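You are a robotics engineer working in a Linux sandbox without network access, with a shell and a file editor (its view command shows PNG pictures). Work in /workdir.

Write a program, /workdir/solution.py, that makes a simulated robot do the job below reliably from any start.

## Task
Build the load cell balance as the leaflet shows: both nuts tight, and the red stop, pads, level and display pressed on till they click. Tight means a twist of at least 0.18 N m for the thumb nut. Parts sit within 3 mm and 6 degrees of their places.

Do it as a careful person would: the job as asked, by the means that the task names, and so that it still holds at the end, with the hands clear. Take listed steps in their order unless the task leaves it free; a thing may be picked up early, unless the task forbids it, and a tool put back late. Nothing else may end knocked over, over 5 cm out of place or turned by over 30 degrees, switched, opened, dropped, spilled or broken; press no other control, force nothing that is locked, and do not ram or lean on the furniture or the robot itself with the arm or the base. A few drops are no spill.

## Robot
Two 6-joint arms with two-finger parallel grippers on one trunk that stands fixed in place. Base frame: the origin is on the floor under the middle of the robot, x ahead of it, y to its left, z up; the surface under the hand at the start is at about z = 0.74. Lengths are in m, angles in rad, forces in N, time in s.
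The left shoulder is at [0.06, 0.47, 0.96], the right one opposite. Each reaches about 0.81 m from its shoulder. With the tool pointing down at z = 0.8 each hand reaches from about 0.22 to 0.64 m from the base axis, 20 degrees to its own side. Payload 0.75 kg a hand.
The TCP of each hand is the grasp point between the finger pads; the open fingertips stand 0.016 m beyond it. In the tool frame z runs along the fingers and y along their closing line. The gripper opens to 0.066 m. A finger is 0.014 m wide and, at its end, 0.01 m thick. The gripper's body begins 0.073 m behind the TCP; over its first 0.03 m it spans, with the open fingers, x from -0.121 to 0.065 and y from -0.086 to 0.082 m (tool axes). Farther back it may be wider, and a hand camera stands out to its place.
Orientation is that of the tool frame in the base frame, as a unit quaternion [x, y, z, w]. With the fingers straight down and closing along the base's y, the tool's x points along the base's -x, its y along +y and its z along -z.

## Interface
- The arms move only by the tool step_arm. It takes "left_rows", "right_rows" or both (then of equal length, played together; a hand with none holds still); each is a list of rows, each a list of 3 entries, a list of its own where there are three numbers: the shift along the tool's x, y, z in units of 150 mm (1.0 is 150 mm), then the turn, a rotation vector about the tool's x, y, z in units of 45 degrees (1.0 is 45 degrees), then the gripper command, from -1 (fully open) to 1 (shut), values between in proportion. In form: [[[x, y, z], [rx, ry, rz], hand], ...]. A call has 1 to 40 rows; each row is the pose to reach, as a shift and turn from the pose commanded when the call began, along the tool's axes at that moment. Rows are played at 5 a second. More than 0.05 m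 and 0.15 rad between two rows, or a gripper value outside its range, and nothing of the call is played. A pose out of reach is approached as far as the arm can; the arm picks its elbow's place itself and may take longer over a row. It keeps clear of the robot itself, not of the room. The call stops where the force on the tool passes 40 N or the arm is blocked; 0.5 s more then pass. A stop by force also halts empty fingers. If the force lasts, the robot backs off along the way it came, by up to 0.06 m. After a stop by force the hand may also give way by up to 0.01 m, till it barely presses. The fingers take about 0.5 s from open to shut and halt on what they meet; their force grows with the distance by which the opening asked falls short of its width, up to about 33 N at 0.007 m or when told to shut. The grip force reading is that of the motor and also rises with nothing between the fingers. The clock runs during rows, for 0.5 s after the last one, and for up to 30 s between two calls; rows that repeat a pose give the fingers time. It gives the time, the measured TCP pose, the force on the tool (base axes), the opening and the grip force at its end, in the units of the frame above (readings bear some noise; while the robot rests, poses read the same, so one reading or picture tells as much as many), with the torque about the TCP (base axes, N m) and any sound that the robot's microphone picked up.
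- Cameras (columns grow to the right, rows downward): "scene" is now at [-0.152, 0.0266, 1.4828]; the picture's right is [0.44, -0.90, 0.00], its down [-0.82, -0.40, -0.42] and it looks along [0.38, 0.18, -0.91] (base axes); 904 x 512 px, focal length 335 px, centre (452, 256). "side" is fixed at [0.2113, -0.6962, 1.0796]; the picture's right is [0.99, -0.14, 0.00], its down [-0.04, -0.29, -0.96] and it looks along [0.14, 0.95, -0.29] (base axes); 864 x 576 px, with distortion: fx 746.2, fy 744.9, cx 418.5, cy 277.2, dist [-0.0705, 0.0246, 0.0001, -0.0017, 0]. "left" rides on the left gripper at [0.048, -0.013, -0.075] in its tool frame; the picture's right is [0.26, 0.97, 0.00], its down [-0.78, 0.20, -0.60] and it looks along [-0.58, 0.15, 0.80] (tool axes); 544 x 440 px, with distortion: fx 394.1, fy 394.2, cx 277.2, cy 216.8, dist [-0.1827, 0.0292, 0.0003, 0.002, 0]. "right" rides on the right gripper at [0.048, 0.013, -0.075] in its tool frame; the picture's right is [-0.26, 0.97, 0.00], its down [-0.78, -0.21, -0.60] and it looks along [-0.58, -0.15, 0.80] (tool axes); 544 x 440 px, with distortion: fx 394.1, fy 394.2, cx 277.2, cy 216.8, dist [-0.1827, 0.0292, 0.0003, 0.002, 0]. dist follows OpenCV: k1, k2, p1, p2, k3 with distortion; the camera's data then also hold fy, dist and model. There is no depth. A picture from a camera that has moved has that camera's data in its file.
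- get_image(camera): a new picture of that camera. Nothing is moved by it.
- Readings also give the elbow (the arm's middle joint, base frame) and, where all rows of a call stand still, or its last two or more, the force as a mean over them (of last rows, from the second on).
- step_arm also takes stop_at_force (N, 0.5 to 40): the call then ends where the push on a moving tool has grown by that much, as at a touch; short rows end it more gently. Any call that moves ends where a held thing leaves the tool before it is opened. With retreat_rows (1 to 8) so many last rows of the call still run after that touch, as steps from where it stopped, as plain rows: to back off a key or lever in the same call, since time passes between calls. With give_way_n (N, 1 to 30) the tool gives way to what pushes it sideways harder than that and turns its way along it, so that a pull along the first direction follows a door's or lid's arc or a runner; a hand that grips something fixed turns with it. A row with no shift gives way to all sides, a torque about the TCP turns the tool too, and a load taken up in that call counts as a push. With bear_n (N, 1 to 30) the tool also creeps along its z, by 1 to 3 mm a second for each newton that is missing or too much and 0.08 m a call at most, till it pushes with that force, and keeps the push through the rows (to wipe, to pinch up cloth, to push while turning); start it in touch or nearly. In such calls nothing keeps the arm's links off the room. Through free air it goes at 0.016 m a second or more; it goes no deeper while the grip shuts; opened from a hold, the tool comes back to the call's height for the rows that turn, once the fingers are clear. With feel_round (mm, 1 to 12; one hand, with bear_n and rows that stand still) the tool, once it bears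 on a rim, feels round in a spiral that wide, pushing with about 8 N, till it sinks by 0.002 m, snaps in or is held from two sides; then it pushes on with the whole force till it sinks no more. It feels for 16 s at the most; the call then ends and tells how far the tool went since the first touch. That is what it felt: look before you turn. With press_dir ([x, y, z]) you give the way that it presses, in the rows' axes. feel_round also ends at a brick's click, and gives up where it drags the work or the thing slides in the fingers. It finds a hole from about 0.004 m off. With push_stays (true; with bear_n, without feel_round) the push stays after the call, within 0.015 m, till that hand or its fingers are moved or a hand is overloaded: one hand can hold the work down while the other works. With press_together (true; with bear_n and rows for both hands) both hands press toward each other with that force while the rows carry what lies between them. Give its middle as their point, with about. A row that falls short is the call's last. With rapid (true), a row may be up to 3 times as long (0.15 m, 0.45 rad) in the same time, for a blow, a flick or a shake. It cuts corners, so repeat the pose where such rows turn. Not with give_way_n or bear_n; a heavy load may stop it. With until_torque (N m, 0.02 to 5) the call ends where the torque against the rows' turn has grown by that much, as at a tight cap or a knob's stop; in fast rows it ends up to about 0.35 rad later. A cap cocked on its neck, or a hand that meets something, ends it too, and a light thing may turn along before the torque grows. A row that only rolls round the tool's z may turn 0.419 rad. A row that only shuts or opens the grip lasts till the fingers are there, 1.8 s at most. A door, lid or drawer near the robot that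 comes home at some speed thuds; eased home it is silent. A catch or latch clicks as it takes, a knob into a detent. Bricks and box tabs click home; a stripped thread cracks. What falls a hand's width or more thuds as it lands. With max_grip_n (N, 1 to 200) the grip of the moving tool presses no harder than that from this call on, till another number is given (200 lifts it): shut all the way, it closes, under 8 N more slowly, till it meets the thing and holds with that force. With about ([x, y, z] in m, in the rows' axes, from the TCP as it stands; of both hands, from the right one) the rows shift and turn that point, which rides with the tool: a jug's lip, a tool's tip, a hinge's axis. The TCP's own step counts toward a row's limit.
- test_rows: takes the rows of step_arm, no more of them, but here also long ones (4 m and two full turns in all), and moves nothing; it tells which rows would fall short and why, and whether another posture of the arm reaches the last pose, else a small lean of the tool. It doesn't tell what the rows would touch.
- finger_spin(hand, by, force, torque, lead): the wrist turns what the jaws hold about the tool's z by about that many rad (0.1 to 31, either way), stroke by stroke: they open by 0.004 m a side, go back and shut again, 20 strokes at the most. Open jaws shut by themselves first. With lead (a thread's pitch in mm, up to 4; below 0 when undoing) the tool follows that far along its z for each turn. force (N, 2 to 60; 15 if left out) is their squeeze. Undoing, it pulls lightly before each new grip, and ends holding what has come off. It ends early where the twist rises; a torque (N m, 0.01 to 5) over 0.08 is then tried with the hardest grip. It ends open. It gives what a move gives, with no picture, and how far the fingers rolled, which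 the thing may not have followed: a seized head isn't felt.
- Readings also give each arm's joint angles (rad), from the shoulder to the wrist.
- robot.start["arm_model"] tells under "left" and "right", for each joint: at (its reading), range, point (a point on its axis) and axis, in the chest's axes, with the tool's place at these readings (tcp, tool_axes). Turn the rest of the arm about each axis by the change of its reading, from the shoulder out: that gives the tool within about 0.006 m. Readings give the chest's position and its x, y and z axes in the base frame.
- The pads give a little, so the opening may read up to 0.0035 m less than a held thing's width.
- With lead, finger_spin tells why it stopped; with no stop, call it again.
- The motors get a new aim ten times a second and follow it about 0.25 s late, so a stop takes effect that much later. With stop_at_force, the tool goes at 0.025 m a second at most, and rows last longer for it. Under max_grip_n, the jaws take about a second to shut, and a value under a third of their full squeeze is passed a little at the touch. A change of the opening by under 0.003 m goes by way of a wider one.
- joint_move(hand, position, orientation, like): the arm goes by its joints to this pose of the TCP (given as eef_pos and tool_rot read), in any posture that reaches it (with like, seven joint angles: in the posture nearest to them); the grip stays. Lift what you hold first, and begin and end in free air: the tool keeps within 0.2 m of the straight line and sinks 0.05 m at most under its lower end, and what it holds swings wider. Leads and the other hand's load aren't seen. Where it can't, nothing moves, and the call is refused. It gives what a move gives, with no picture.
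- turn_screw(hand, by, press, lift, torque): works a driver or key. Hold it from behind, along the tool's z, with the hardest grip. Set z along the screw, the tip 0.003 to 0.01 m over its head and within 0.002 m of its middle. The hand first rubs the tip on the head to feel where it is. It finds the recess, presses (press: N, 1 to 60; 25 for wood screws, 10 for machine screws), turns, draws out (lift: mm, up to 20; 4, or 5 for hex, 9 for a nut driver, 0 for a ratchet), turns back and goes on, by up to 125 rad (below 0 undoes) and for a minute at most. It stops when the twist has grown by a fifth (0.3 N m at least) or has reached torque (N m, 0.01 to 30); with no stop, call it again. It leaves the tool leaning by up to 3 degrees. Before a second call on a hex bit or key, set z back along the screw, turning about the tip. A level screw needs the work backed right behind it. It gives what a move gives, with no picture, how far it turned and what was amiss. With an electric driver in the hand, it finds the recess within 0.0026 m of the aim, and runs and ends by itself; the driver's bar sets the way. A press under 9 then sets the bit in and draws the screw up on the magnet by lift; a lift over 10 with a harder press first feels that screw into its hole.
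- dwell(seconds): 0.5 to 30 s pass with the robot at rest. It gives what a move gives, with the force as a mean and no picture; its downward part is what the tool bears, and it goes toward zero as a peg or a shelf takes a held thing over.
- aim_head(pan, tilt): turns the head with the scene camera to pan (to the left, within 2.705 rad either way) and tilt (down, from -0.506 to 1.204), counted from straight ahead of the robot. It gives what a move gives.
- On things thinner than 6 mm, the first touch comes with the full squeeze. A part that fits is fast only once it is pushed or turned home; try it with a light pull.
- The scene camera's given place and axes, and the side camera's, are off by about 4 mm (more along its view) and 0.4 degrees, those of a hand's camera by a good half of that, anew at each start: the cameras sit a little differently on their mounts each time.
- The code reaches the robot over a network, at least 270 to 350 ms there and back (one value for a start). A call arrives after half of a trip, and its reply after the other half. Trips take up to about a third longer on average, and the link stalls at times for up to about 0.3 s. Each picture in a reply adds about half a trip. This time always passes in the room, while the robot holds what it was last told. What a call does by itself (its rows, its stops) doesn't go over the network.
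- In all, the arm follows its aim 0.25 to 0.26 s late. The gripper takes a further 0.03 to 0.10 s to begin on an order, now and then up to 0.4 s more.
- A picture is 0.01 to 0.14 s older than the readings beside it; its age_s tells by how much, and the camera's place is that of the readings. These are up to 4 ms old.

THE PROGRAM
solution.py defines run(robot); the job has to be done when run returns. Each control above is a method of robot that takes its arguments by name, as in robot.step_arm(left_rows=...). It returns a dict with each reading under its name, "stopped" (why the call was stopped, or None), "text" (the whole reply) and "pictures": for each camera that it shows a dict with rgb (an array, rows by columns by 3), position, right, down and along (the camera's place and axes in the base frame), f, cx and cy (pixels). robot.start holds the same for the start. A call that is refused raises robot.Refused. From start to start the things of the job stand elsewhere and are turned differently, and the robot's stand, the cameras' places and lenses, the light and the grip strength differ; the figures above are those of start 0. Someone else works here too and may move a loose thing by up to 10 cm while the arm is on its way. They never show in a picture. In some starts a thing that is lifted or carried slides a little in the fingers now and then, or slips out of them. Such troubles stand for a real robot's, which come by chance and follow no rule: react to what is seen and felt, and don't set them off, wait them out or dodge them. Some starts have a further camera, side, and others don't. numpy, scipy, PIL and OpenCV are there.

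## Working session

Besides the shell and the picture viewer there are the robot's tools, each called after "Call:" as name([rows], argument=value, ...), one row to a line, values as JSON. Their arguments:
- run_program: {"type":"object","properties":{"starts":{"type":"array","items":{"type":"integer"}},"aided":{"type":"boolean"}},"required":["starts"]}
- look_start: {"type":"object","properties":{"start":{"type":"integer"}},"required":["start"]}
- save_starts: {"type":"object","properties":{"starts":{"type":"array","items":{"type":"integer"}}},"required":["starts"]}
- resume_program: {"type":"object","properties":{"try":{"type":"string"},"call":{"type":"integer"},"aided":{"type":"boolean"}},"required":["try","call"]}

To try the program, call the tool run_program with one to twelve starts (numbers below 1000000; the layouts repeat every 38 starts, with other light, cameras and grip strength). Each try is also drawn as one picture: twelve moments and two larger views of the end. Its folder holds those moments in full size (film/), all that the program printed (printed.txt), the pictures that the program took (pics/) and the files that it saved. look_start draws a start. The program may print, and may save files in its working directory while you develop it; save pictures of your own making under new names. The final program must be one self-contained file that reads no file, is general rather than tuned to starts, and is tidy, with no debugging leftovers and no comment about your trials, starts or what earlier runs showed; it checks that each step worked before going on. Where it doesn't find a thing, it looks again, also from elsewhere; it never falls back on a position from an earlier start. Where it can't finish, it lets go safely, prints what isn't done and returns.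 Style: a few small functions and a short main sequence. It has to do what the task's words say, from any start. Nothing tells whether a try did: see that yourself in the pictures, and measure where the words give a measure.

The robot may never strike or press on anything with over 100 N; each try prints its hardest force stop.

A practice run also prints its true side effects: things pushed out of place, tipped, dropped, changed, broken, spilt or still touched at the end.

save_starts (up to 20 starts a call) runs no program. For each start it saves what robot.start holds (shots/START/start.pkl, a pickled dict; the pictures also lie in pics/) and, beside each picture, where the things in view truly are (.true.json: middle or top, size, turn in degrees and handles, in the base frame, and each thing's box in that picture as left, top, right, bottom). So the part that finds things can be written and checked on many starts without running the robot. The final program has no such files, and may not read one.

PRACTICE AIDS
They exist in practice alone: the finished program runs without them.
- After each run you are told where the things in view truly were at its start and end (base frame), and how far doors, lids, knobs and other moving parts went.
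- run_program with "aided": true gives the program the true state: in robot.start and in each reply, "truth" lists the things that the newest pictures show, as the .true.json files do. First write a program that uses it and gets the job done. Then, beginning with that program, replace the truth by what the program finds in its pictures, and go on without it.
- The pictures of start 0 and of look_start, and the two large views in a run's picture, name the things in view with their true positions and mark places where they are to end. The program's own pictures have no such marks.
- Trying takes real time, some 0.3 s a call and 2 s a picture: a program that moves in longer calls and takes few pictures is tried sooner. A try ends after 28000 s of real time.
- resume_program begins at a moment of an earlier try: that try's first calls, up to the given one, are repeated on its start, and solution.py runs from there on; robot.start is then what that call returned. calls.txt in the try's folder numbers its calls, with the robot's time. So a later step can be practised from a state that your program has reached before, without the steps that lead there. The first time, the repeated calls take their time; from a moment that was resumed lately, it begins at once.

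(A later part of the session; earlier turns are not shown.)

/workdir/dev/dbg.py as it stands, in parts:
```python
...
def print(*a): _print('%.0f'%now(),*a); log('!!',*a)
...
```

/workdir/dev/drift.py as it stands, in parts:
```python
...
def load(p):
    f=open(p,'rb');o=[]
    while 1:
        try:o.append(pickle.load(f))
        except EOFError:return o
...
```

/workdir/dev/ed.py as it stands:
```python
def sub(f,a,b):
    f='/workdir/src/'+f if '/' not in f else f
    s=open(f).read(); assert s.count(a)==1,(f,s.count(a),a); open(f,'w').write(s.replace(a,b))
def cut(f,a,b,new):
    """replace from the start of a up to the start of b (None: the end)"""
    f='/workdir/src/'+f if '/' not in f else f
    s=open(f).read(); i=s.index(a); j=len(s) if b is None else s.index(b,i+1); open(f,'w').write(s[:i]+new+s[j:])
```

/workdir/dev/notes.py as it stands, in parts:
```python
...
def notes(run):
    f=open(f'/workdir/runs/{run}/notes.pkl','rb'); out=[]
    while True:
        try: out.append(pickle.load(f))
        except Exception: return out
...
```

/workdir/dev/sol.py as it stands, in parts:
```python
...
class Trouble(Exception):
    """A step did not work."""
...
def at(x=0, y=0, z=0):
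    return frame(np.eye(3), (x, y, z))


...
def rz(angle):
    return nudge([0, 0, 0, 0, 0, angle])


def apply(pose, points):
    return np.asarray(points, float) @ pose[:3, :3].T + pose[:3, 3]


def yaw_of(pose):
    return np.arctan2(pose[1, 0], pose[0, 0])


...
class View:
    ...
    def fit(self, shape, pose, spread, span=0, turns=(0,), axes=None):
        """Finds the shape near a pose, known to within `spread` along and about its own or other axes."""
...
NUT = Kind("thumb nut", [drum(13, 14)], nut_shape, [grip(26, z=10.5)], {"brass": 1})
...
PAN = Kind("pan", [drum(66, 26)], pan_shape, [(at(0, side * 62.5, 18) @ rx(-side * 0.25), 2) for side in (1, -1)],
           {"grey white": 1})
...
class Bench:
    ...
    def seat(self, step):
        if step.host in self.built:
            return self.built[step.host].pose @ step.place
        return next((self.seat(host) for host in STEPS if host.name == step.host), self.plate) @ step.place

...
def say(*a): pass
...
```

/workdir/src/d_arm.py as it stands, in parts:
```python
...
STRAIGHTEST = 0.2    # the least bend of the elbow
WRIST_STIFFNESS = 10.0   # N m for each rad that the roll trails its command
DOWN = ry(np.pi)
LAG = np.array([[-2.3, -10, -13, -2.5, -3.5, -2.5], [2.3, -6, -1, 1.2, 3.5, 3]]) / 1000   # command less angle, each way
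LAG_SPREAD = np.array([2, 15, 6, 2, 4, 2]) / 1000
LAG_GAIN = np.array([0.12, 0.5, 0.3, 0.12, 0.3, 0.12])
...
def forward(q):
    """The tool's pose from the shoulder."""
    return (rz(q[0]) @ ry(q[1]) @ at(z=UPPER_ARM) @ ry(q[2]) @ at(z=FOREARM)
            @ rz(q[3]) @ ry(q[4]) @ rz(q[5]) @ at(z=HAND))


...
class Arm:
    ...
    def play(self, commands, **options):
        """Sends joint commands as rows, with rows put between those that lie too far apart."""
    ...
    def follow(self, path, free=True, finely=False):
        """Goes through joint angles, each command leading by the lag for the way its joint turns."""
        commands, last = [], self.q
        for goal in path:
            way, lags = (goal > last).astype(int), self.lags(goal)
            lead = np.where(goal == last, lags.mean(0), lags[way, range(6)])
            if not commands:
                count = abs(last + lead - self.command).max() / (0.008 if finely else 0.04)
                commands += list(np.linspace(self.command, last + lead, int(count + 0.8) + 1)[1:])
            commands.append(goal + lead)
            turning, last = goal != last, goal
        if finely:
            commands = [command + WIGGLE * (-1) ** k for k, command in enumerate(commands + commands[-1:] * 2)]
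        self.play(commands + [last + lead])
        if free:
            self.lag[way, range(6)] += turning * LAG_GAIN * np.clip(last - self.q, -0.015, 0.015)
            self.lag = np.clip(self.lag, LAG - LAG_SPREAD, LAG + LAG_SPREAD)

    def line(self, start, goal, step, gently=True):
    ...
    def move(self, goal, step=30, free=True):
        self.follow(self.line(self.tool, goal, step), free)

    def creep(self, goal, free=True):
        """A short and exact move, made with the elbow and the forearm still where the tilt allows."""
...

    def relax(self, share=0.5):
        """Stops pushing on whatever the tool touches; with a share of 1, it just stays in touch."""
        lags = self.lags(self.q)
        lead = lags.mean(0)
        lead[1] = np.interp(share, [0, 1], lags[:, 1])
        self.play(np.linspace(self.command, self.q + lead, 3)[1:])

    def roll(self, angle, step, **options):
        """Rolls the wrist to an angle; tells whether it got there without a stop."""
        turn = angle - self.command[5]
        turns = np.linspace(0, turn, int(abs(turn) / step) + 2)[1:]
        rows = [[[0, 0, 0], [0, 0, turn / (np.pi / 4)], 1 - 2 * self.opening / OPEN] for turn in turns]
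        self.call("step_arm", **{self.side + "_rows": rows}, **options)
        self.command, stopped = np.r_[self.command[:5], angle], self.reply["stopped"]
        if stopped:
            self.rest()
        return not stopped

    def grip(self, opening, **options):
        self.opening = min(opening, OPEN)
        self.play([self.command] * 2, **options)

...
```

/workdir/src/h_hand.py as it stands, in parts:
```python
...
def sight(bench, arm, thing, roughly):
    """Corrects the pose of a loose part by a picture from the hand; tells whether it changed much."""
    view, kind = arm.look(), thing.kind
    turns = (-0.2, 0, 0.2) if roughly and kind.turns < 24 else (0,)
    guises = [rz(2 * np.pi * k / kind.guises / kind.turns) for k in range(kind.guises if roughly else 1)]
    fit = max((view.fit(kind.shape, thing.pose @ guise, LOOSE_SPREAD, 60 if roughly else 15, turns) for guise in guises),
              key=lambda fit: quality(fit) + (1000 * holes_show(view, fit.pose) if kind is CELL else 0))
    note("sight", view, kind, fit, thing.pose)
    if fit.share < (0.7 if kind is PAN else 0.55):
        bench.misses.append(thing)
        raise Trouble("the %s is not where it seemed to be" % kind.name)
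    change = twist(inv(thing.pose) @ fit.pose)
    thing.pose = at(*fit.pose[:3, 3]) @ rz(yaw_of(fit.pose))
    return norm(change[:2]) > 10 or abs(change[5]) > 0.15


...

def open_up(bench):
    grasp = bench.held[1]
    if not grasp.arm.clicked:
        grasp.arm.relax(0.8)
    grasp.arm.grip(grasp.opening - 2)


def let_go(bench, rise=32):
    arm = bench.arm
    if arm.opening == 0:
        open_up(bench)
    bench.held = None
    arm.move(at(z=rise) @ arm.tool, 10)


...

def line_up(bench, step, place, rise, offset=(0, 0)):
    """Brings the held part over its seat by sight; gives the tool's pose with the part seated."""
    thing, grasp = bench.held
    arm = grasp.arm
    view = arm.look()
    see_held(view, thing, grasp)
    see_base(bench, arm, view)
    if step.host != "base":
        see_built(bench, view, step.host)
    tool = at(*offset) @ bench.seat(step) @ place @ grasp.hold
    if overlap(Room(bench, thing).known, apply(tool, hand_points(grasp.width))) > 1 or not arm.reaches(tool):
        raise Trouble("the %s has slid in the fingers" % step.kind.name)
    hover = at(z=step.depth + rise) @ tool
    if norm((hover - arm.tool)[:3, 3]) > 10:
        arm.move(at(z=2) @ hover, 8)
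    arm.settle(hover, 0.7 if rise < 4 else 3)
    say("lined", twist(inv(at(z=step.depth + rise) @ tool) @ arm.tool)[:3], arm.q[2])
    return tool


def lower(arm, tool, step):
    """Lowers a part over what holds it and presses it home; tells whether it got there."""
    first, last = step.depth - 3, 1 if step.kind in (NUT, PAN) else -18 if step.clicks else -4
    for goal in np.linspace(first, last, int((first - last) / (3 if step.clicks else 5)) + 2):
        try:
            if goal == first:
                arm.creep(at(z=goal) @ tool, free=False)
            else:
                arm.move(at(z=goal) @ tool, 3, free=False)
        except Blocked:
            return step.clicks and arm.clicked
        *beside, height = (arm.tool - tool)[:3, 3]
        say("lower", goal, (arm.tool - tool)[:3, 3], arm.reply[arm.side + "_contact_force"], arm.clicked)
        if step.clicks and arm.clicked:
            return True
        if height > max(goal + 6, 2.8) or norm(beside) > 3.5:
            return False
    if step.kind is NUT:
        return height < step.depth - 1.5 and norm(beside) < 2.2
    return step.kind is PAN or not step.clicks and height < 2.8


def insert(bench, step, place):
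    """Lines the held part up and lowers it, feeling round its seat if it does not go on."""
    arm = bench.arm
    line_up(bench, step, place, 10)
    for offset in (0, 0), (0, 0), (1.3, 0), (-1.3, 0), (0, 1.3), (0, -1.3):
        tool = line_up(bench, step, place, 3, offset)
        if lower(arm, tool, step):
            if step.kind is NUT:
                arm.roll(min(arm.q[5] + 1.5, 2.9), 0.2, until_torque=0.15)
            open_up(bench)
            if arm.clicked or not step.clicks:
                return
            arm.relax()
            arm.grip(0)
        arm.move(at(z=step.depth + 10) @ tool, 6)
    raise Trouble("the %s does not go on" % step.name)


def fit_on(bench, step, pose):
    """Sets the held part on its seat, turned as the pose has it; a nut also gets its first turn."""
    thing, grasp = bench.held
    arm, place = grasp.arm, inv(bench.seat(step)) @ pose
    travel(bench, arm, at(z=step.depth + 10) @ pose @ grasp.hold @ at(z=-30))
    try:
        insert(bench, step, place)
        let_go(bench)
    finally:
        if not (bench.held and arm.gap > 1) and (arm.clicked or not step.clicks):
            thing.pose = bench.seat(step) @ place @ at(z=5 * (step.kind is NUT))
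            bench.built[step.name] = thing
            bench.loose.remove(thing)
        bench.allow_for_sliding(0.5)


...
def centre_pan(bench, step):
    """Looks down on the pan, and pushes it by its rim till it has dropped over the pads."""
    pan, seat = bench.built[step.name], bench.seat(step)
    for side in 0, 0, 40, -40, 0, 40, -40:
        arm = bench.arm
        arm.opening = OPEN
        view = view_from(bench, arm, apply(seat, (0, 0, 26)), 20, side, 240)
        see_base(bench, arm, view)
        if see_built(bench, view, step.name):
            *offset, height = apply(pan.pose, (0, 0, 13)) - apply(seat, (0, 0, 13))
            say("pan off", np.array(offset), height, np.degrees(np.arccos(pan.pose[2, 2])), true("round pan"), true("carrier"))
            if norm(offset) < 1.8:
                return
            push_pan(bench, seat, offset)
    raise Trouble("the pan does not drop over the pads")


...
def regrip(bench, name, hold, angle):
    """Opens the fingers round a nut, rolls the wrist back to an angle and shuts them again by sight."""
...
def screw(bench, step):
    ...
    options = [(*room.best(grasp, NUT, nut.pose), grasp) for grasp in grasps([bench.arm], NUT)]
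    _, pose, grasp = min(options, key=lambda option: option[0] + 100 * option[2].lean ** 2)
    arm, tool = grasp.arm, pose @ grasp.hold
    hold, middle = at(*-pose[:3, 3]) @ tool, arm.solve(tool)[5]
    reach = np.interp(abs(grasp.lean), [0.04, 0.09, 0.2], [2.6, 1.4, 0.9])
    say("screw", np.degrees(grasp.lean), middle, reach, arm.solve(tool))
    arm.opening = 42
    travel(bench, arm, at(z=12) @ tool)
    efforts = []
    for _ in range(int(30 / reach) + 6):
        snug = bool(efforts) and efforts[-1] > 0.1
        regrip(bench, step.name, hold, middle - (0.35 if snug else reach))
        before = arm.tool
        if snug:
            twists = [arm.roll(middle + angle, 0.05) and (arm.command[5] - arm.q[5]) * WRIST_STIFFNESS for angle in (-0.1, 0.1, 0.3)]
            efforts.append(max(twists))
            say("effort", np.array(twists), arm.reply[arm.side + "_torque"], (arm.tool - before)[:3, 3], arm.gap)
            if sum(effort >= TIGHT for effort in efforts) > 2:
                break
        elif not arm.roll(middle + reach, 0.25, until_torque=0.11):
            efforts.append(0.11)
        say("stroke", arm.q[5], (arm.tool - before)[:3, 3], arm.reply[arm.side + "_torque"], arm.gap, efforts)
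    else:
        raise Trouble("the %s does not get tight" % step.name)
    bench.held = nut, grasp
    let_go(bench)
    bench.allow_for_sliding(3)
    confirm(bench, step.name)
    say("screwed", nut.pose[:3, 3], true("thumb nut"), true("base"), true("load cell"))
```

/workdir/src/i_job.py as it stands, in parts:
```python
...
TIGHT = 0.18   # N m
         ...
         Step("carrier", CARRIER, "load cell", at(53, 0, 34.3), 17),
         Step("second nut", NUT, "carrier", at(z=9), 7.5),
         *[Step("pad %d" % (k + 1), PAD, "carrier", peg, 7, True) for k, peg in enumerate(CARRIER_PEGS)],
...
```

```bash
cd /workdir; dev/py - <<'E'
import pickle,numpy as np
from sol import *
np.set_printoptions(precision=1,suppress=True,linewidth=200)
f=open('/workdir/runs/028_start92/notes.pkl','rb'); N=[]
while 1:
    try:N.append(pickle.load(f))
    except EOFError:break
for i in (283,285,291,300,302):
    n=N[i]; T={t['name']:t for t in n['truth']}
    print(i,n['tag'],n['fit'][:3,3],'%.1f'%np.degrees(yaw_of(n['fit'])),[ (T[k]['centre'],T[k]['yaw'],T[k]['tilt']) for k in('display module','balance base') if k in T])
    print('   tool',n['tools'][1][:3,3],n['tools'][1][:3,0].round(2)*100,n['tools'][1][:3,2]*100)
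b=pickle.load(open('/workdir/runs/028_start92/level.pkl','rb')); print(b['plate'][:3,3],np.degrees(yaw_of(b['plate'])))
tool=N[283]['tools'][1]
for k,(kind,p) in b['built'].items():
    if 'pad' in k or 'nut' in k: print(k,apply(inv(at(z=-2)@tool),apply(p,(0,0,19 if 'pad' in k else 14))))
E
dev/py dev/notes.py 0 28/92:283,284,300,302
```

```text
283 held [366.8  41.2 767.1] -89.9 [([0.362, 0.048, 0.778], -91.0, 0), ([0.413, -0.022, 0.768], -91.0, 0)]
   tool [367.1  36.9 790.8] [-0. 96. 27.] [ -0.1  26.7 -96.4]
285 held [367.2  43.1 771.3] -90.1 [([0.362, 0.05, 0.782], -91.0, 1), ([0.413, -0.022, 0.768], -91.0, 0)]
   tool [367.6  38.8 794.8] [ 0. 96. 27.] [ -0.4  26.5 -96.4]
291 held [363.8  40.7 765.5] -89.8 [([0.359, 0.048, 0.777], -91.0, 1), ([0.413, -0.022, 0.768], -91.0, 0)]
   tool [364.4  36.7 789.4] [-0. 97. 26.] [ -1.4  25.8 -96.6]
300 held [366.2  39.8 766.2] -89.9 [([0.361, 0.047, 0.778], -91.0, 1), ([0.413, -0.022, 0.768], -91.0, 0)]
   tool [367.   37.9 792.1] [ 0. 99. 14.] [ -1.8  13.6 -99.1]
302 held [365.5  41.7 768.8] -90.3 [([0.361, 0.049, 0.78], -91.0, 1), ([0.413, -0.022, 0.768], -91.0, 0)]
   tool [366.1  39.6 794.4] [ 1. 99. 14.] [ -0.7  14.5 -98.9]
[419.  -27.7 754. ] 0.05472746845784286
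first nut [20.5 74.3 -7. ]
second nut [-75.7  74.1 -56.4]
pad 1 [-29.3  74.  -48.6]
pad 2 [-73.8  28.3 -61.1]
pad 3 [-118.8   74.   -73.7]
pad 4 [-74.4 120.  -61.5]
```

View /tmp/n.png

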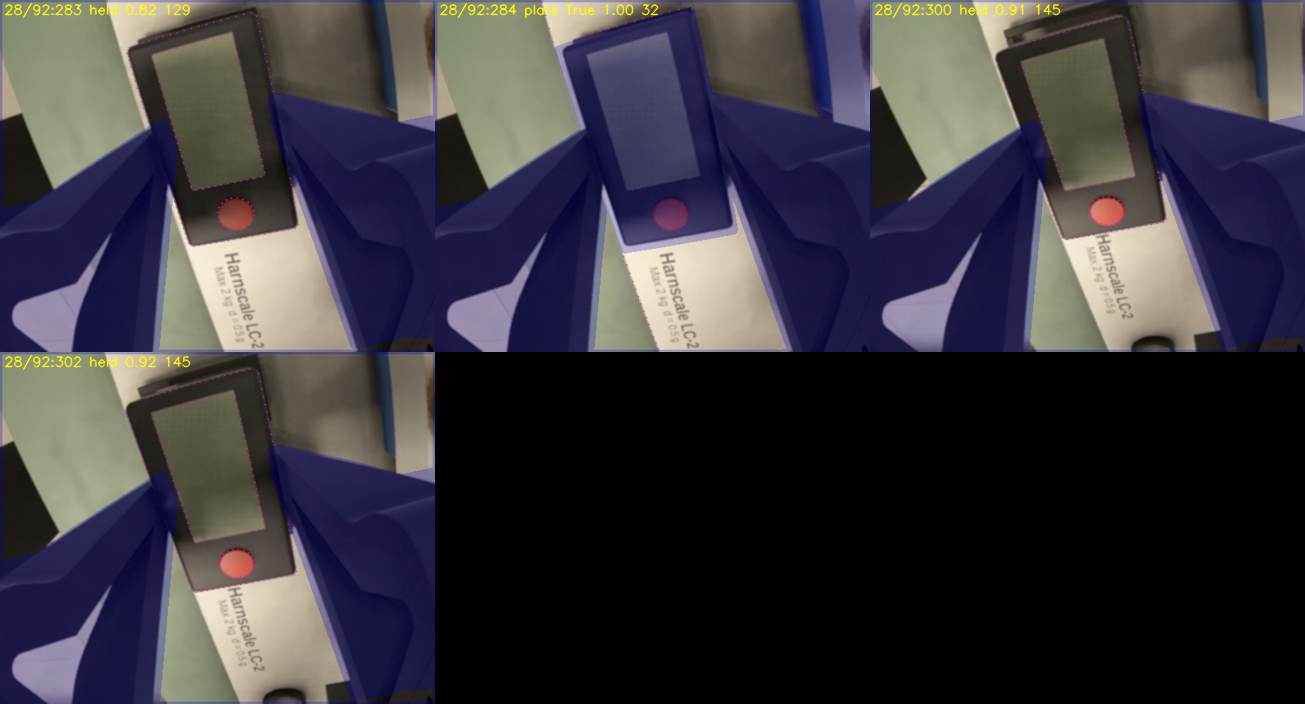

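```bash
cd /workdir; cp -r src dev/src_028; dev/py - <<'E'
from ed import *
sub('d_arm.py','WRIST_STIFFNESS = 10.0   # N m for each rad that the roll trails its command\n',
 'STIFFNESS = np.array([200, 250, 300, 100, 150, 10])   # N m for each rad that a joint trails its command\n')
sub('d_arm.py','''            self.lag[way, range(6)] += turning * LAG_GAIN * np.clip(last - self.q, -0.015, 0.015)
            self.lag = np.clip(self.lag, LAG - LAG_SPREAD, LAG + LAG_SPREAD)
''','''            lag = self.lag.copy()
            lag[way, range(6)] += turning * LAG_GAIN * np.clip(last - self.q, -0.015, 0.015)
            self.lag = np.clip(lag, LAG - LAG_SPREAD, LAG + LAG_SPREAD)
            self.command = self.command - (lag - self.lag).sum(0)   # more than friction: the command has drifted
''')
cut('d_arm.py','    def relax(','    def roll(','''    def press(self, force, share=1.0):
        """Bears down with a force and no push to the side; a share under 1 lifts against the shoulder's friction."""
        lags = self.lags(self.q)
        lead = lags.mean(0)
        lead[1] = np.interp(share, [0, 1], lags[:, 1])
        levers = np.array([(forward(self.q) - forward(self.q + turn))[2, 3] for turn in np.eye(6) / 1000])
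        self.play(np.linspace(self.command, self.q + lead + force * levers / STIFFNESS, 4)[1:])

    def relax(self):
        self.press(0, 0.5)

''')
sub('h_hand.py','''    if fit.share < (0.7 if kind is PAN else 0.55):
        bench.misses.append(thing)
''','''    if fit.share < (0.7 if kind is PAN and roughly else 0.55):
        bench.misses += [thing] * roughly
''')
cut('h_hand.py','def open_up(','def let_go(','''def open_up(bench):
    grasp = bench.held[1]
    grasp.arm.press(*(2, 1) if grasp.arm.clicked else (0, 0.8))
    grasp.arm.grip(grasp.opening - 2)


''')
sub('h_hand.py','def line_up(bench, step, place, rise, offset=(0, 0)):','def line_up(bench, step, place, rise, inward=0, aside=0):')
sub('h_hand.py','''    tool = at(*offset) @ bench.seat(step) @ place @ grasp.hold
''','''    tool = bench.seat(step) @ place @ grasp.hold
    tool = at(*apply(rz(yaw_of(tool)), (inward + 4 * max(0, grasp.lean) ** 2, aside, 0))) @ tool
''')
cut('h_hand.py','def lower(','def fit_on(','''def lower(arm, tool, step):
    """Lowers a part over what holds it; tells whether it got to its seat, or a nut onto its thread."""
    first, last = step.depth - 3, 1 if step.kind in (NUT, PAN) else -4
    for goal in np.linspace(first, last, int((first - last) / 5) + 2):
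        if goal == first:
            arm.creep(at(z=goal) @ tool, free=False)
        else:
            arm.move(at(z=goal) @ tool, 3, free=False)
        *beside, height = (arm.tool - tool)[:3, 3]
        say("lower", goal, (arm.tool - tool)[:3, 3], arm.reply[arm.side + "_contact_force"], arm.clicked)
        if height > max(goal + 6, 2.8) or norm(beside) > 3.5:
            return False
    if step.kind is NUT:
        return height < step.depth - 1.2 and norm(beside) < 2.2
    return step.kind is PAN or height < 2.8


def snap_on(arm, tool, step):
    """Lowers a part into its catch and presses harder and harder; tells whether it clicked."""
    arm.creep(at(z=step.depth - 3) @ tool, free=False)
    say("lower", step.depth - 3, (arm.tool - tool)[:3, 3], arm.reply[arm.side + "_contact_force"], arm.clicked)
    if (arm.tool - tool)[2, 3] < step.depth - 1.5:
        arm.move(at(z=-1) @ tool, 3, free=False)
        say("lower", -1, (arm.tool - tool)[:3, 3], arm.reply[arm.side + "_contact_force"], arm.clicked)
    for force in 4, 8, 13, 18, 24:
        if arm.clicked or (force > 10 and (arm.tool - tool)[2, 3] > 2.8):
            break
        arm.press(force)
        say("press", force, (arm.tool - tool)[:3, 3], arm.reply[arm.side + "_contact_force"], arm.clicked)
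    return arm.clicked


def insert(bench, step, place):
    """Lines the held part up and lowers it, trying round its seat if it does not go on."""
    arm = bench.arm
    line_up(bench, step, place, 10)
    for shift in (0.2, 0), (0.9, 0), (-0.8, 0), (0.2, 1.1), (0.2, -1.1), (1.9, 0):
        tool = line_up(bench, step, place, 3, *shift)
        with suppress(Blocked):
            if (snap_on if step.clicks else lower)(arm, tool, step) and not step.clicks:
                break
        if arm.clicked:
            return
        arm.move(at(z=step.depth + 10) @ tool, 6)
    raise Trouble("the %s does not go on" % step.name)


''')
E
```

```text
(no output)
```

```bash
cd /workdir; grep -B3 -A2 "snap" runs/028_start85/log.txt | grep -E "snap|lower|kept|^--" | cut -c1-100 | head -50; grep -h heard runs/02[58]_*/log.txt | sort | uniq -c
```

```text
  lower 3.0 [ 1.2  -0.61  4.65] [-0.8, -0.2, 5.7] False
  lower 0.38 [ 0.26 -0.06  0.51] [-0.6, 1.1, 5.0] False
    ['heard: snap']
  lower -2.25 [ 0.75 -0.22 -0.61] [-7.5, 10.3, 6.6] True
--
  lower 4.86 [-0.2   0.36  4.97] [1.6, -1.4, 1.5] False
  lower 0.43 [-0.1   0.45 -0.25] [-10.1, 10.5, 0.2] False
  lower -4.0 [ 0.07  0.16 -0.48] [-2.4, 2.8, 7.8] False
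    ['heard: snap']
--
  lower 4.0 [ 0.1  -0.24  4.4 ] [-0.4, -0.2, 3.9] False
  lower 1.25 [ 0.06 -0.46  2.85] [13.3, -15.5, -2.0] False
  lower -1.5 [-0.05  0.14  0.43] [-5.7, 7.9, 3.3] False
    ['heard: snap']
  lower -4.25 [ 0.26 -0.16 -0.86] [-2.4, 3.0, 5.3] True
--
  lower 4.0 [0.45 0.17 3.76] [-3.2, 1.7, 2.8] False
  lower 1.25 [ 0.27 -0.01  3.89] [3.4, -4.5, -2.6] False
  lower -1.5 [ 0.17 -0.15 -0.63] [3.1, -2.0, 5.1] False
    ['heard: snap']
  lower -4.25 [ 0.78 -0.17 -1.43] [-10.6, 10.5, 2.4] True
--
  lower 4.0 [ 0.61 -0.18  4.34] [-0.3, -0.2, 3.3] False
  lower 1.25 [-0.23  0.12  0.14] [11.6, -12.2, -3.1] False
  lower -1.5 [-0.01 -0.08 -0.34] [-3.5, 2.3, 3.7] False
    ['heard: snap']
  lower -4.25 [ 0.11 -0.07 -1.31] [-3.9, 3.6, 6.5] True
--
  lower 4.0 [0.35 0.1  4.01] [-2.6, 4.9, 2.2] False
  lower 1.25 [0.04 0.43 0.73] [9.8, -12.7, -2.0] False
    ['heard: snap']
  lower -1.5 [ 0.24  0.37 -0.28] [5.3, -5.6, 10.0] True
--
  lower 2.0 [-0.    0.1   1.77] [-6.7, 10.8, 2.1] False
    ['heard: snap']
  lower -0.86 [ 0.23  0.32 -0.31] [-1.1, 2.3, 6.8] True
--
  lower 1.0 [ 0.18 -0.43  1.92] [-3.0, 4.8, 3.3] False
    ['heard: snap']
  lower -1.71 [ 0.02 -0.06  1.15] [-0.7, 1.8, 9.1] True
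      5     ['heard: pop']
    167     ['heard: snap']
```

```bash
cd /workdir; grep -n -A40 "^kept red stop" runs/028_start85/log.txt | sed -E 's/ +/ /g; s/\. / /g' | cut -c1-110 | head -32;  grep -n -B8 -A6 "heard: snap" runs/028_start85/log.txt | sed -n 17,34p | sed -E 's/ +/ /g; s/\. / /g' | cut -c1-110
```

```text
44:kept red stop t=127.7 cpu 19
45- first spacer spacer left 0 0 [528 382.]
46- [19] sight 0.97 111 [ 0.3 -0.6 2.2] [ -0 0 -163.]
47- first spacer spacer left 0 0 [528 383.]
48- [20] sight 0.93 106 [0.1 0.1 0.1] [-0 -1 -2.]
49- [21] sight 0.89 102 [ 0 -0.1 0.1] [-0 -1 1.]
50- grip 25.2 26 [-1.26 0.9 -0.51]
51- [22] held 0.79 68 [-0.2 -1 0.3] [ 1 -5 -1.]
52- [23] held 0.60 52 [-0.6 -0.1 -0.9] [10 14 1.]
53- [24] plate True 0.75 103 [-0.1 0.7 0.3] [-0 -1 0.]
54- lined [ 0.24 0.16 -0.33] 1.24
55- [25] held 0.62 55 [-0.1 -0.1 -0.1] [-1 3 -1.]
56- [26] plate True 0.87 93 [ 0.1 -0.7 0.3] [ 5 -1 2.]
57- lined [-0.06 -0.43 0.49] 1.24
58- lower 38.0 [-0.07 -0.53 38.65] [-4.1, 2.8, 2.3] False
59- lower 33.33 [ 0.67 -0.56 34.77] [1.9, -2.1, 3.6] False
60- lower 28.67 [ 0.48 -0.34 29.77] [0.6, 0.7, 2.8] False
61- lower 24.0 [ 0.72 -0.3 25.29] [1.8, -2.2, 3.6] False
62- lower 19.33 [ 0.87 -1.08 21.43] [-3.2, 3.4, 3.0] False
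63- lower 14.67 [ 0.08 0.04 14.82] [-5.4, 3.3, 2.7] False
64- lower 10.0 [ 1.1 -0.94 11.43] [-1.2, 0.9, 4.0] False
65- lower 5.33 [ 0.14 -0.38 6.16] [-0.9, 1.3, 2.8] False
66- lower 0.67 [ 0.87 -0.38 1.37] [-9.7, 8.4, 2.6] False
67- lower -4.0 [ 1 -0.53 -0.01] [-3.2, 2.2, 9.7] False
68- [27] plate True 0.87 78 [-0 -0.6 0.1] [4 0 0.]
69- [28] built 0.84 96 [-0.3 -0.4 -0 ] [-0 -1 -2.]
70-kept first spacer t=191.6 cpu 28
71- load cell load cell left 0 0 [357 400.]
72- [29] sight 0.96 153 [0.8 5.9 0.8] [ 0 0 -37.]
73- [30] sight 0.87 104 [-0.4 -0.2 0.9] [-0 -1 1.]
74- grip 27.5 28 [ 0.19 -0.04 -0.26]
75- [31] held 0.95 94 [ 0.2 0.2 -0.4] [ 3 0 -0.]
82- lower 27.0 [ 0.64 0.64 26.73] [1.8, -0.9, 1.1] False
83- lower 22.57 [-0.28 0.74 23.01] [-1.4, 1.4, 1.9] False
84- lower 18.14 [-0.18 0.52 17.9 ] [-8.5, 10.3, 1.4] False
85- lower 13.71 [-0.46 0.44 14.12] [1.8, -1.5, 2.3] False
86- lower 9.29 [-0.25 0.33 9.41] [-8.9, 9.7, -0.2] False
87- lower 4.86 [-0.2 0.36 4.97] [1.6, -1.4, 1.5] False
88- lower 0.43 [-0.1 0.45 -0.25] [-10.1, 10.5, 0.2] False
89- lower -4.0 [ 0.07 0.16 -0.48] [-2.4, 2.8, 7.8] False
90: ['heard: snap']
91- [36] plate True 0.91 73 [-0 -0.3 -0.1] [ 2 2 -1.]
92- [37] built 0.62 74 [-0 -0.7 -0.1] [ 0 0 -4.]
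93-kept load cell t=260.2 cpu 33
94- first nut thumb nut left 0 0 [492 280.]
95- [38] sight 0.87 73 [-2.4 -1.5 0.2] [ 0 -0 0.]
96- [39] sight 0.94 79 [-0.1 0 0.2] [ 0 -0 0.]
--
262- lined [ 2.05 -0.39 -0.4 ] 0.71
263- [113] held 1.00 22 [-0.6 0.1 0.4] [5 7 0.]
```

```bash
cd /workdir; dev/py - <<'E'
from ed import *
sub('h_hand.py','''        with suppress(Blocked):
            if (snap_on if step.clicks else lower)(arm, tool, step) and not step.clicks:
                break
        if arm.clicked:
            return
''','''        try:
            home = (snap_on if step.clicks else lower)(arm, tool, step)
        except Blocked:
            home = step.clicks and arm.clicked
        if home:
            if step.kind is NUT:
                arm.roll(min(arm.q[5] + 1.5, 2.9), 0.2, until_torque=0.15)
            open_up(bench)
            if arm.clicked or not step.clicks:
                return
            arm.relax()
            arm.grip(0)
''')
sub('h_hand.py','''        if not (bench.held and arm.gap > 1) and (arm.clicked or not step.clicks):
            thing.pose = bench.seat(step) @ place @ at(z=5 * (step.kind is NUT))
            bench.built[step.name] = thing
''','''        if arm.clicked if step.clicks else not (bench.held and arm.gap > 1):
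            thing.pose = bench.seat(step) @ place @ at(z=5 * (step.kind is NUT))
            bench.built[step.name], bench.held = thing, None
''')
sub('h_hand.py','if norm(offset) < 1.8:','if norm(offset) < 1.8 and height < 0.8:')
sub('i_job.py','''at(z=9), 7.5)''','''at(z=9), 8)''')
cut('h_hand.py','    efforts = []\n','    bench.held = nut, grasp','''    for _ in range(int(25 / reach)):
        regrip(bench, step.name, hold, middle - reach)
        if not arm.roll(middle + reach, 0.25, until_torque=0.11):
            break
        say("stroke", arm.q[5], arm.reply[arm.side + "_torque"], arm.gap)
    efforts = []
    while len(efforts) < 6 or sum(effort >= TIGHT for effort in efforts) < 3:
        if len(efforts) > 14:
            raise Trouble("the %s does not get tight" % step.name)
        start = middle - 0.35 - 0.13 * (len(efforts) % 3)
        regrip(bench, step.name, hold, start)
        twists = [arm.roll(start + angle, 0.025) and (arm.command - arm.q)[5] * STIFFNESS[5] for angle in (0.25, 0.45, 0.65, 0.85)]
        efforts.append(max(twists))
        say("effort", np.array(twists), arm.reply[arm.side + "_torque"], arm.gap)
''')
E
grep -n "stroke" runs/028_start*/log.txt | awk -F: '{print $1}' | uniq -c | head -12; grep -h -E "^  screw |stopped in row.*torque grew" runs/028_start*/log.txt | cut -c1-40 | head -30; grep -c "torque grew" runs/02[58]_start*/log.txt | tr '\n' ' '
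```

```text
     20 runs/028_start78/log.txt
     20 runs/028_start80/log.txt
     28 runs/028_start81/log.txt
     32 runs/028_start82/log.txt
     23 runs/028_start83/log.txt
     20 runs/028_start85/log.txt
     20 runs/028_start87/log.txt
     20 runs/028_start88/log.txt
     20 runs/028_start91/log.txt
     20 runs/028_start92/log.txt
     21 runs/028_start93/log.txt
     20 runs/028_start94/log.txt
  screw 0.0 0.08 2.6 [-0.66  0.86  1.24 
   stopped: stopped in row 3 (left hand)
  screw 2.5 -0.08 2.51 [-0.81  1.05  0.7
   stopped: stopped in row 7 (left hand)
  screw 0.0 -0.05 2.6 [-0.81  1.07  0.82
   stopped: stopped in row 3 (left hand)
  screw 2.5 0.07 2.51 [ 0.84  1.09  0.7 
   stopped: stopped in row 7 (right hand
  screw 0.0 0.03 2.6 [-0.78  0.94  1.07 
   stopped: stopped in row 3 (left hand)
  screw 7.5 -0.11 1.21 [-0.91  1.12  0.6
   stopped: stopped in row 5 (left hand)
  screw 0.0 -0.06 2.6 [-0.81  1.06  0.83
   stopped: stopped in row 3 (left hand)
  screw 0.0 -0.06 2.6 [-0.81  1.07  0.83
   stopped: stopped in row 5 (left hand)
  screw 2.5 0.1 2.51 [0.84 1.06 0.77 0.0
   stopped: stopped in row 9 (right hand
  screw 0.0 0.12 2.6 [-0.69  0.84  1.26 
   stopped: stopped in row 4 (left hand)
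  screw 0.0 -0.04 2.6 [-0.84  1.08  0.74
   stopped: stopped in row 3 (left hand)
  screw 0.0 0.12 2.6 [-0.7   0.86  1.24 
   stopped: stopped in row 3 (left hand)
  screw 0.0 -0.02 2.6 [-0.85  1.09  0.72
   stopped: stopped in row 3 (left hand)
  screw 0.0 0.16 2.6 [-0.7   0.85  1.25 
   stopped: stopped in row 2 (left hand)
  screw 0.0 0.02 2.6 [-0.85  1.08  0.73 
   stopped: stopped in row 3 (left hand)
runs/025_start0/log.txt:2 runs/025_start1/log.txt:2 runs/025_start27/log.txt:2 runs/025_start3/log.txt:2 runs/025_start30/log.txt:2 runs/025_start46/log.txt:2 runs/025_start48/log.txt:2 runs/025_start51/log.txt:2 runs/025_start52/log.txt:2 runs/025_start59/log.txt:2 runs/025_start64/log.txt:2 runs/028_start78/log.txt:2 runs/028_start80/log.txt:2 runs/028_start81/log.txt:2 runs/028_start82/log.txt:3 runs/028_start83/log.txt:2 runs/028_start85/log.txt:2 runs/028_start87/log.txt:2 runs/028_start88/log.txt:2 runs/028_start91/log.txt:2 runs/028_start92/log.txt:2 runs/028_start93/log.txt:2 runs/028_start94/log.txt:2 
```

```bash
cd /workdir; dev/py - <<'E'
from ed import *
cut('h_hand.py','    for _ in range(int(25 / reach)):','    bench.held = nut, grasp','''    efforts, snug = [], False
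    for count in range(int(30 / reach) + 12):
        start = middle - (0.35 + 0.13 * (count % 3) if snug else reach)
        regrip(bench, step.name, hold, start)
        if snug:
            efforts.append(max(arm.roll(start + angle, 0.025) * (arm.command - arm.q)[5] * STIFFNESS[5]
                               for angle in (0.25, 0.45, 0.65, 0.85)))
            say("effort", efforts[-1], arm.reply[arm.side + "_torque"], arm.gap)
            if len(efforts) >= 6 and sum(effort >= TIGHT for effort in efforts) >= 3:
                break
        snug = efforts[-1] > 0.1 if snug else not arm.roll(middle + reach, 0.25, until_torque=0.11)
    else:
        raise Trouble("the %s does not get tight" % step.name)
''')
E
grep -n "relax(" src/*.py; grep -n "found" runs/028_start88/log.txt | tail -12; grep -n -E "sight|!!" runs/028_start88/log.txt | tail -16 | cut -c1-100
```

```text
src/d_arm.py:168:    def relax(self):
src/h_hand.py:205:            arm.relax()
src/h_hand.py:281:    arm.relax()
src/h_hand.py:289:    arm.relax()
9:  found level 0.83 [543. 244. 740.] 0
10:  found pad 0.77 [528. 100. 740.] 0
11:  found pad 0.76 [477. -80. 740.] 0
12:  found spacer 0.76 [606. 316. 740.] 150
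13:  found red stop 0.75 [591. 175. 740.] 0
14:  found pad 0.72 [300.  52. 740.] 0
405:  found pan 0.63 [ 465. -560.  740.] 0
409:  found pan 0.6 [ 561. -203.  740.] 0
416:  found pan 0.5 [ 867. -203.  740.] 0
418:  found pan 0.5 [ 867. -209.  740.] 0
420:  found pan 0.53 [ 867. -203.  740.] 0
422:  found pan 0.49 [ 867. -212.  740.] 0
384:  [171] sight 0.85 153 [-0.2  0.1 -0.2] [-0.  1. -2.]
400:  [179] sight 0.98 156 [-10.3   2.4  -1.2] [-0. -0. -0.]
402:  [180] sight 0.95 162 [-0.2 -0.1 -0.4] [-0. -1. -0.]
403:  [181] sight 0.68 50 [ 0.2 -0.2  0.1] [-1. -0. -0.]
404:!! pan: the pan is not where it seemed to be
407:  [182] sight 0.26 49 [ 1.7 40.8 -1. ] [ 0.  1. -0.]
408:!! pan: the pan is not where it seemed to be
411:  [183] sight 0.99 155 [-10.2   2.4  -1.2] [-0. -0. -0.]
413:  [184] sight 0.94 161 [-0.  -0.  -0.4] [-0. -1. -0.]
414:  [185] sight 0.64 46 [0.  0.1 0.2] [-1. -0. -0.]
415:!! pan: the pan is not where it seemed to be
417:!! pan: no pan is to be seen within reach
419:!! pan: no pan is to be seen within reach
421:!! pan: no pan is to be seen within reach
423:!! pan: no pan is to be seen within reach
425:!! Not done: pan
```

```bash
cd /workdir; ls; ls dev; wc -l src/*.py; cat dev/build.sh
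```

```text
dev
pics
runs
shots
solution.py
src
start0
stats.py
aid.py
an1.py
an2.py
an3.py
ba.py
ba14.pkl
ba_base.py
ba_fing.py
ba_parts.py
ba_plate.pkl
ba_plate.py
build.sh
cal_off.py
cam.py
col.py
dbg.py
drift.py
e1.py
e2.py
e3.py
e4.py
e5.py
e6.py
ed.py
eff.py
fit0.py
guise2.py
guise3.py
guise_off.py
kin0.py
lags.py
land.py
lib0.py
mont.py
mv.py
mv2.py
mv3.py
mv4.py
mv5.py
mv6.py
mv7.py
mv8.py
mv9.py
mvs.py
notes.py
nut_off.py
paderr.py
pan_off.py
pan_off2.py
parts8.pkl
peg_off.py
plan_dbg.py
plan_dbg2.py
plan_off.py
py
relerr.py
sol.py
src_028
stiff.py
sur_off.py
t.py
tq.py
truth.py
viz.py
x1.py
x2.py
x3.py
x4.py
x5.py
x6.py
   68 src/a_geom.py
  133 src/b_vision.py
  194 src/c_parts.py
  214 src/d_arm.py
  157 src/e_plan.py
   74 src/f_move.py
  165 src/g_survey.py
  325 src/h_hand.py
  108 src/i_job.py
 1438 total
#!/bin/bash
# usage: build.sh [python lines to append]; build.sh final
cd /workdir; cat src/[a-z]_*.py > /tmp/all.py
if [ "$1" = final ]; then grep -vE '^\s*(say|note)\(' /tmp/all.py > solution.py; else (cat /tmp/all.py dev/dbg.py; echo "$1") > solution.py; fi
(cat /tmp/all.py; echo 'def say(*a): pass'; echo 'def note(*a): pass') > dev/sol.py; python3 -c "import ast;ast.parse(open('solution.py').read())"; wc -l solution.py
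```

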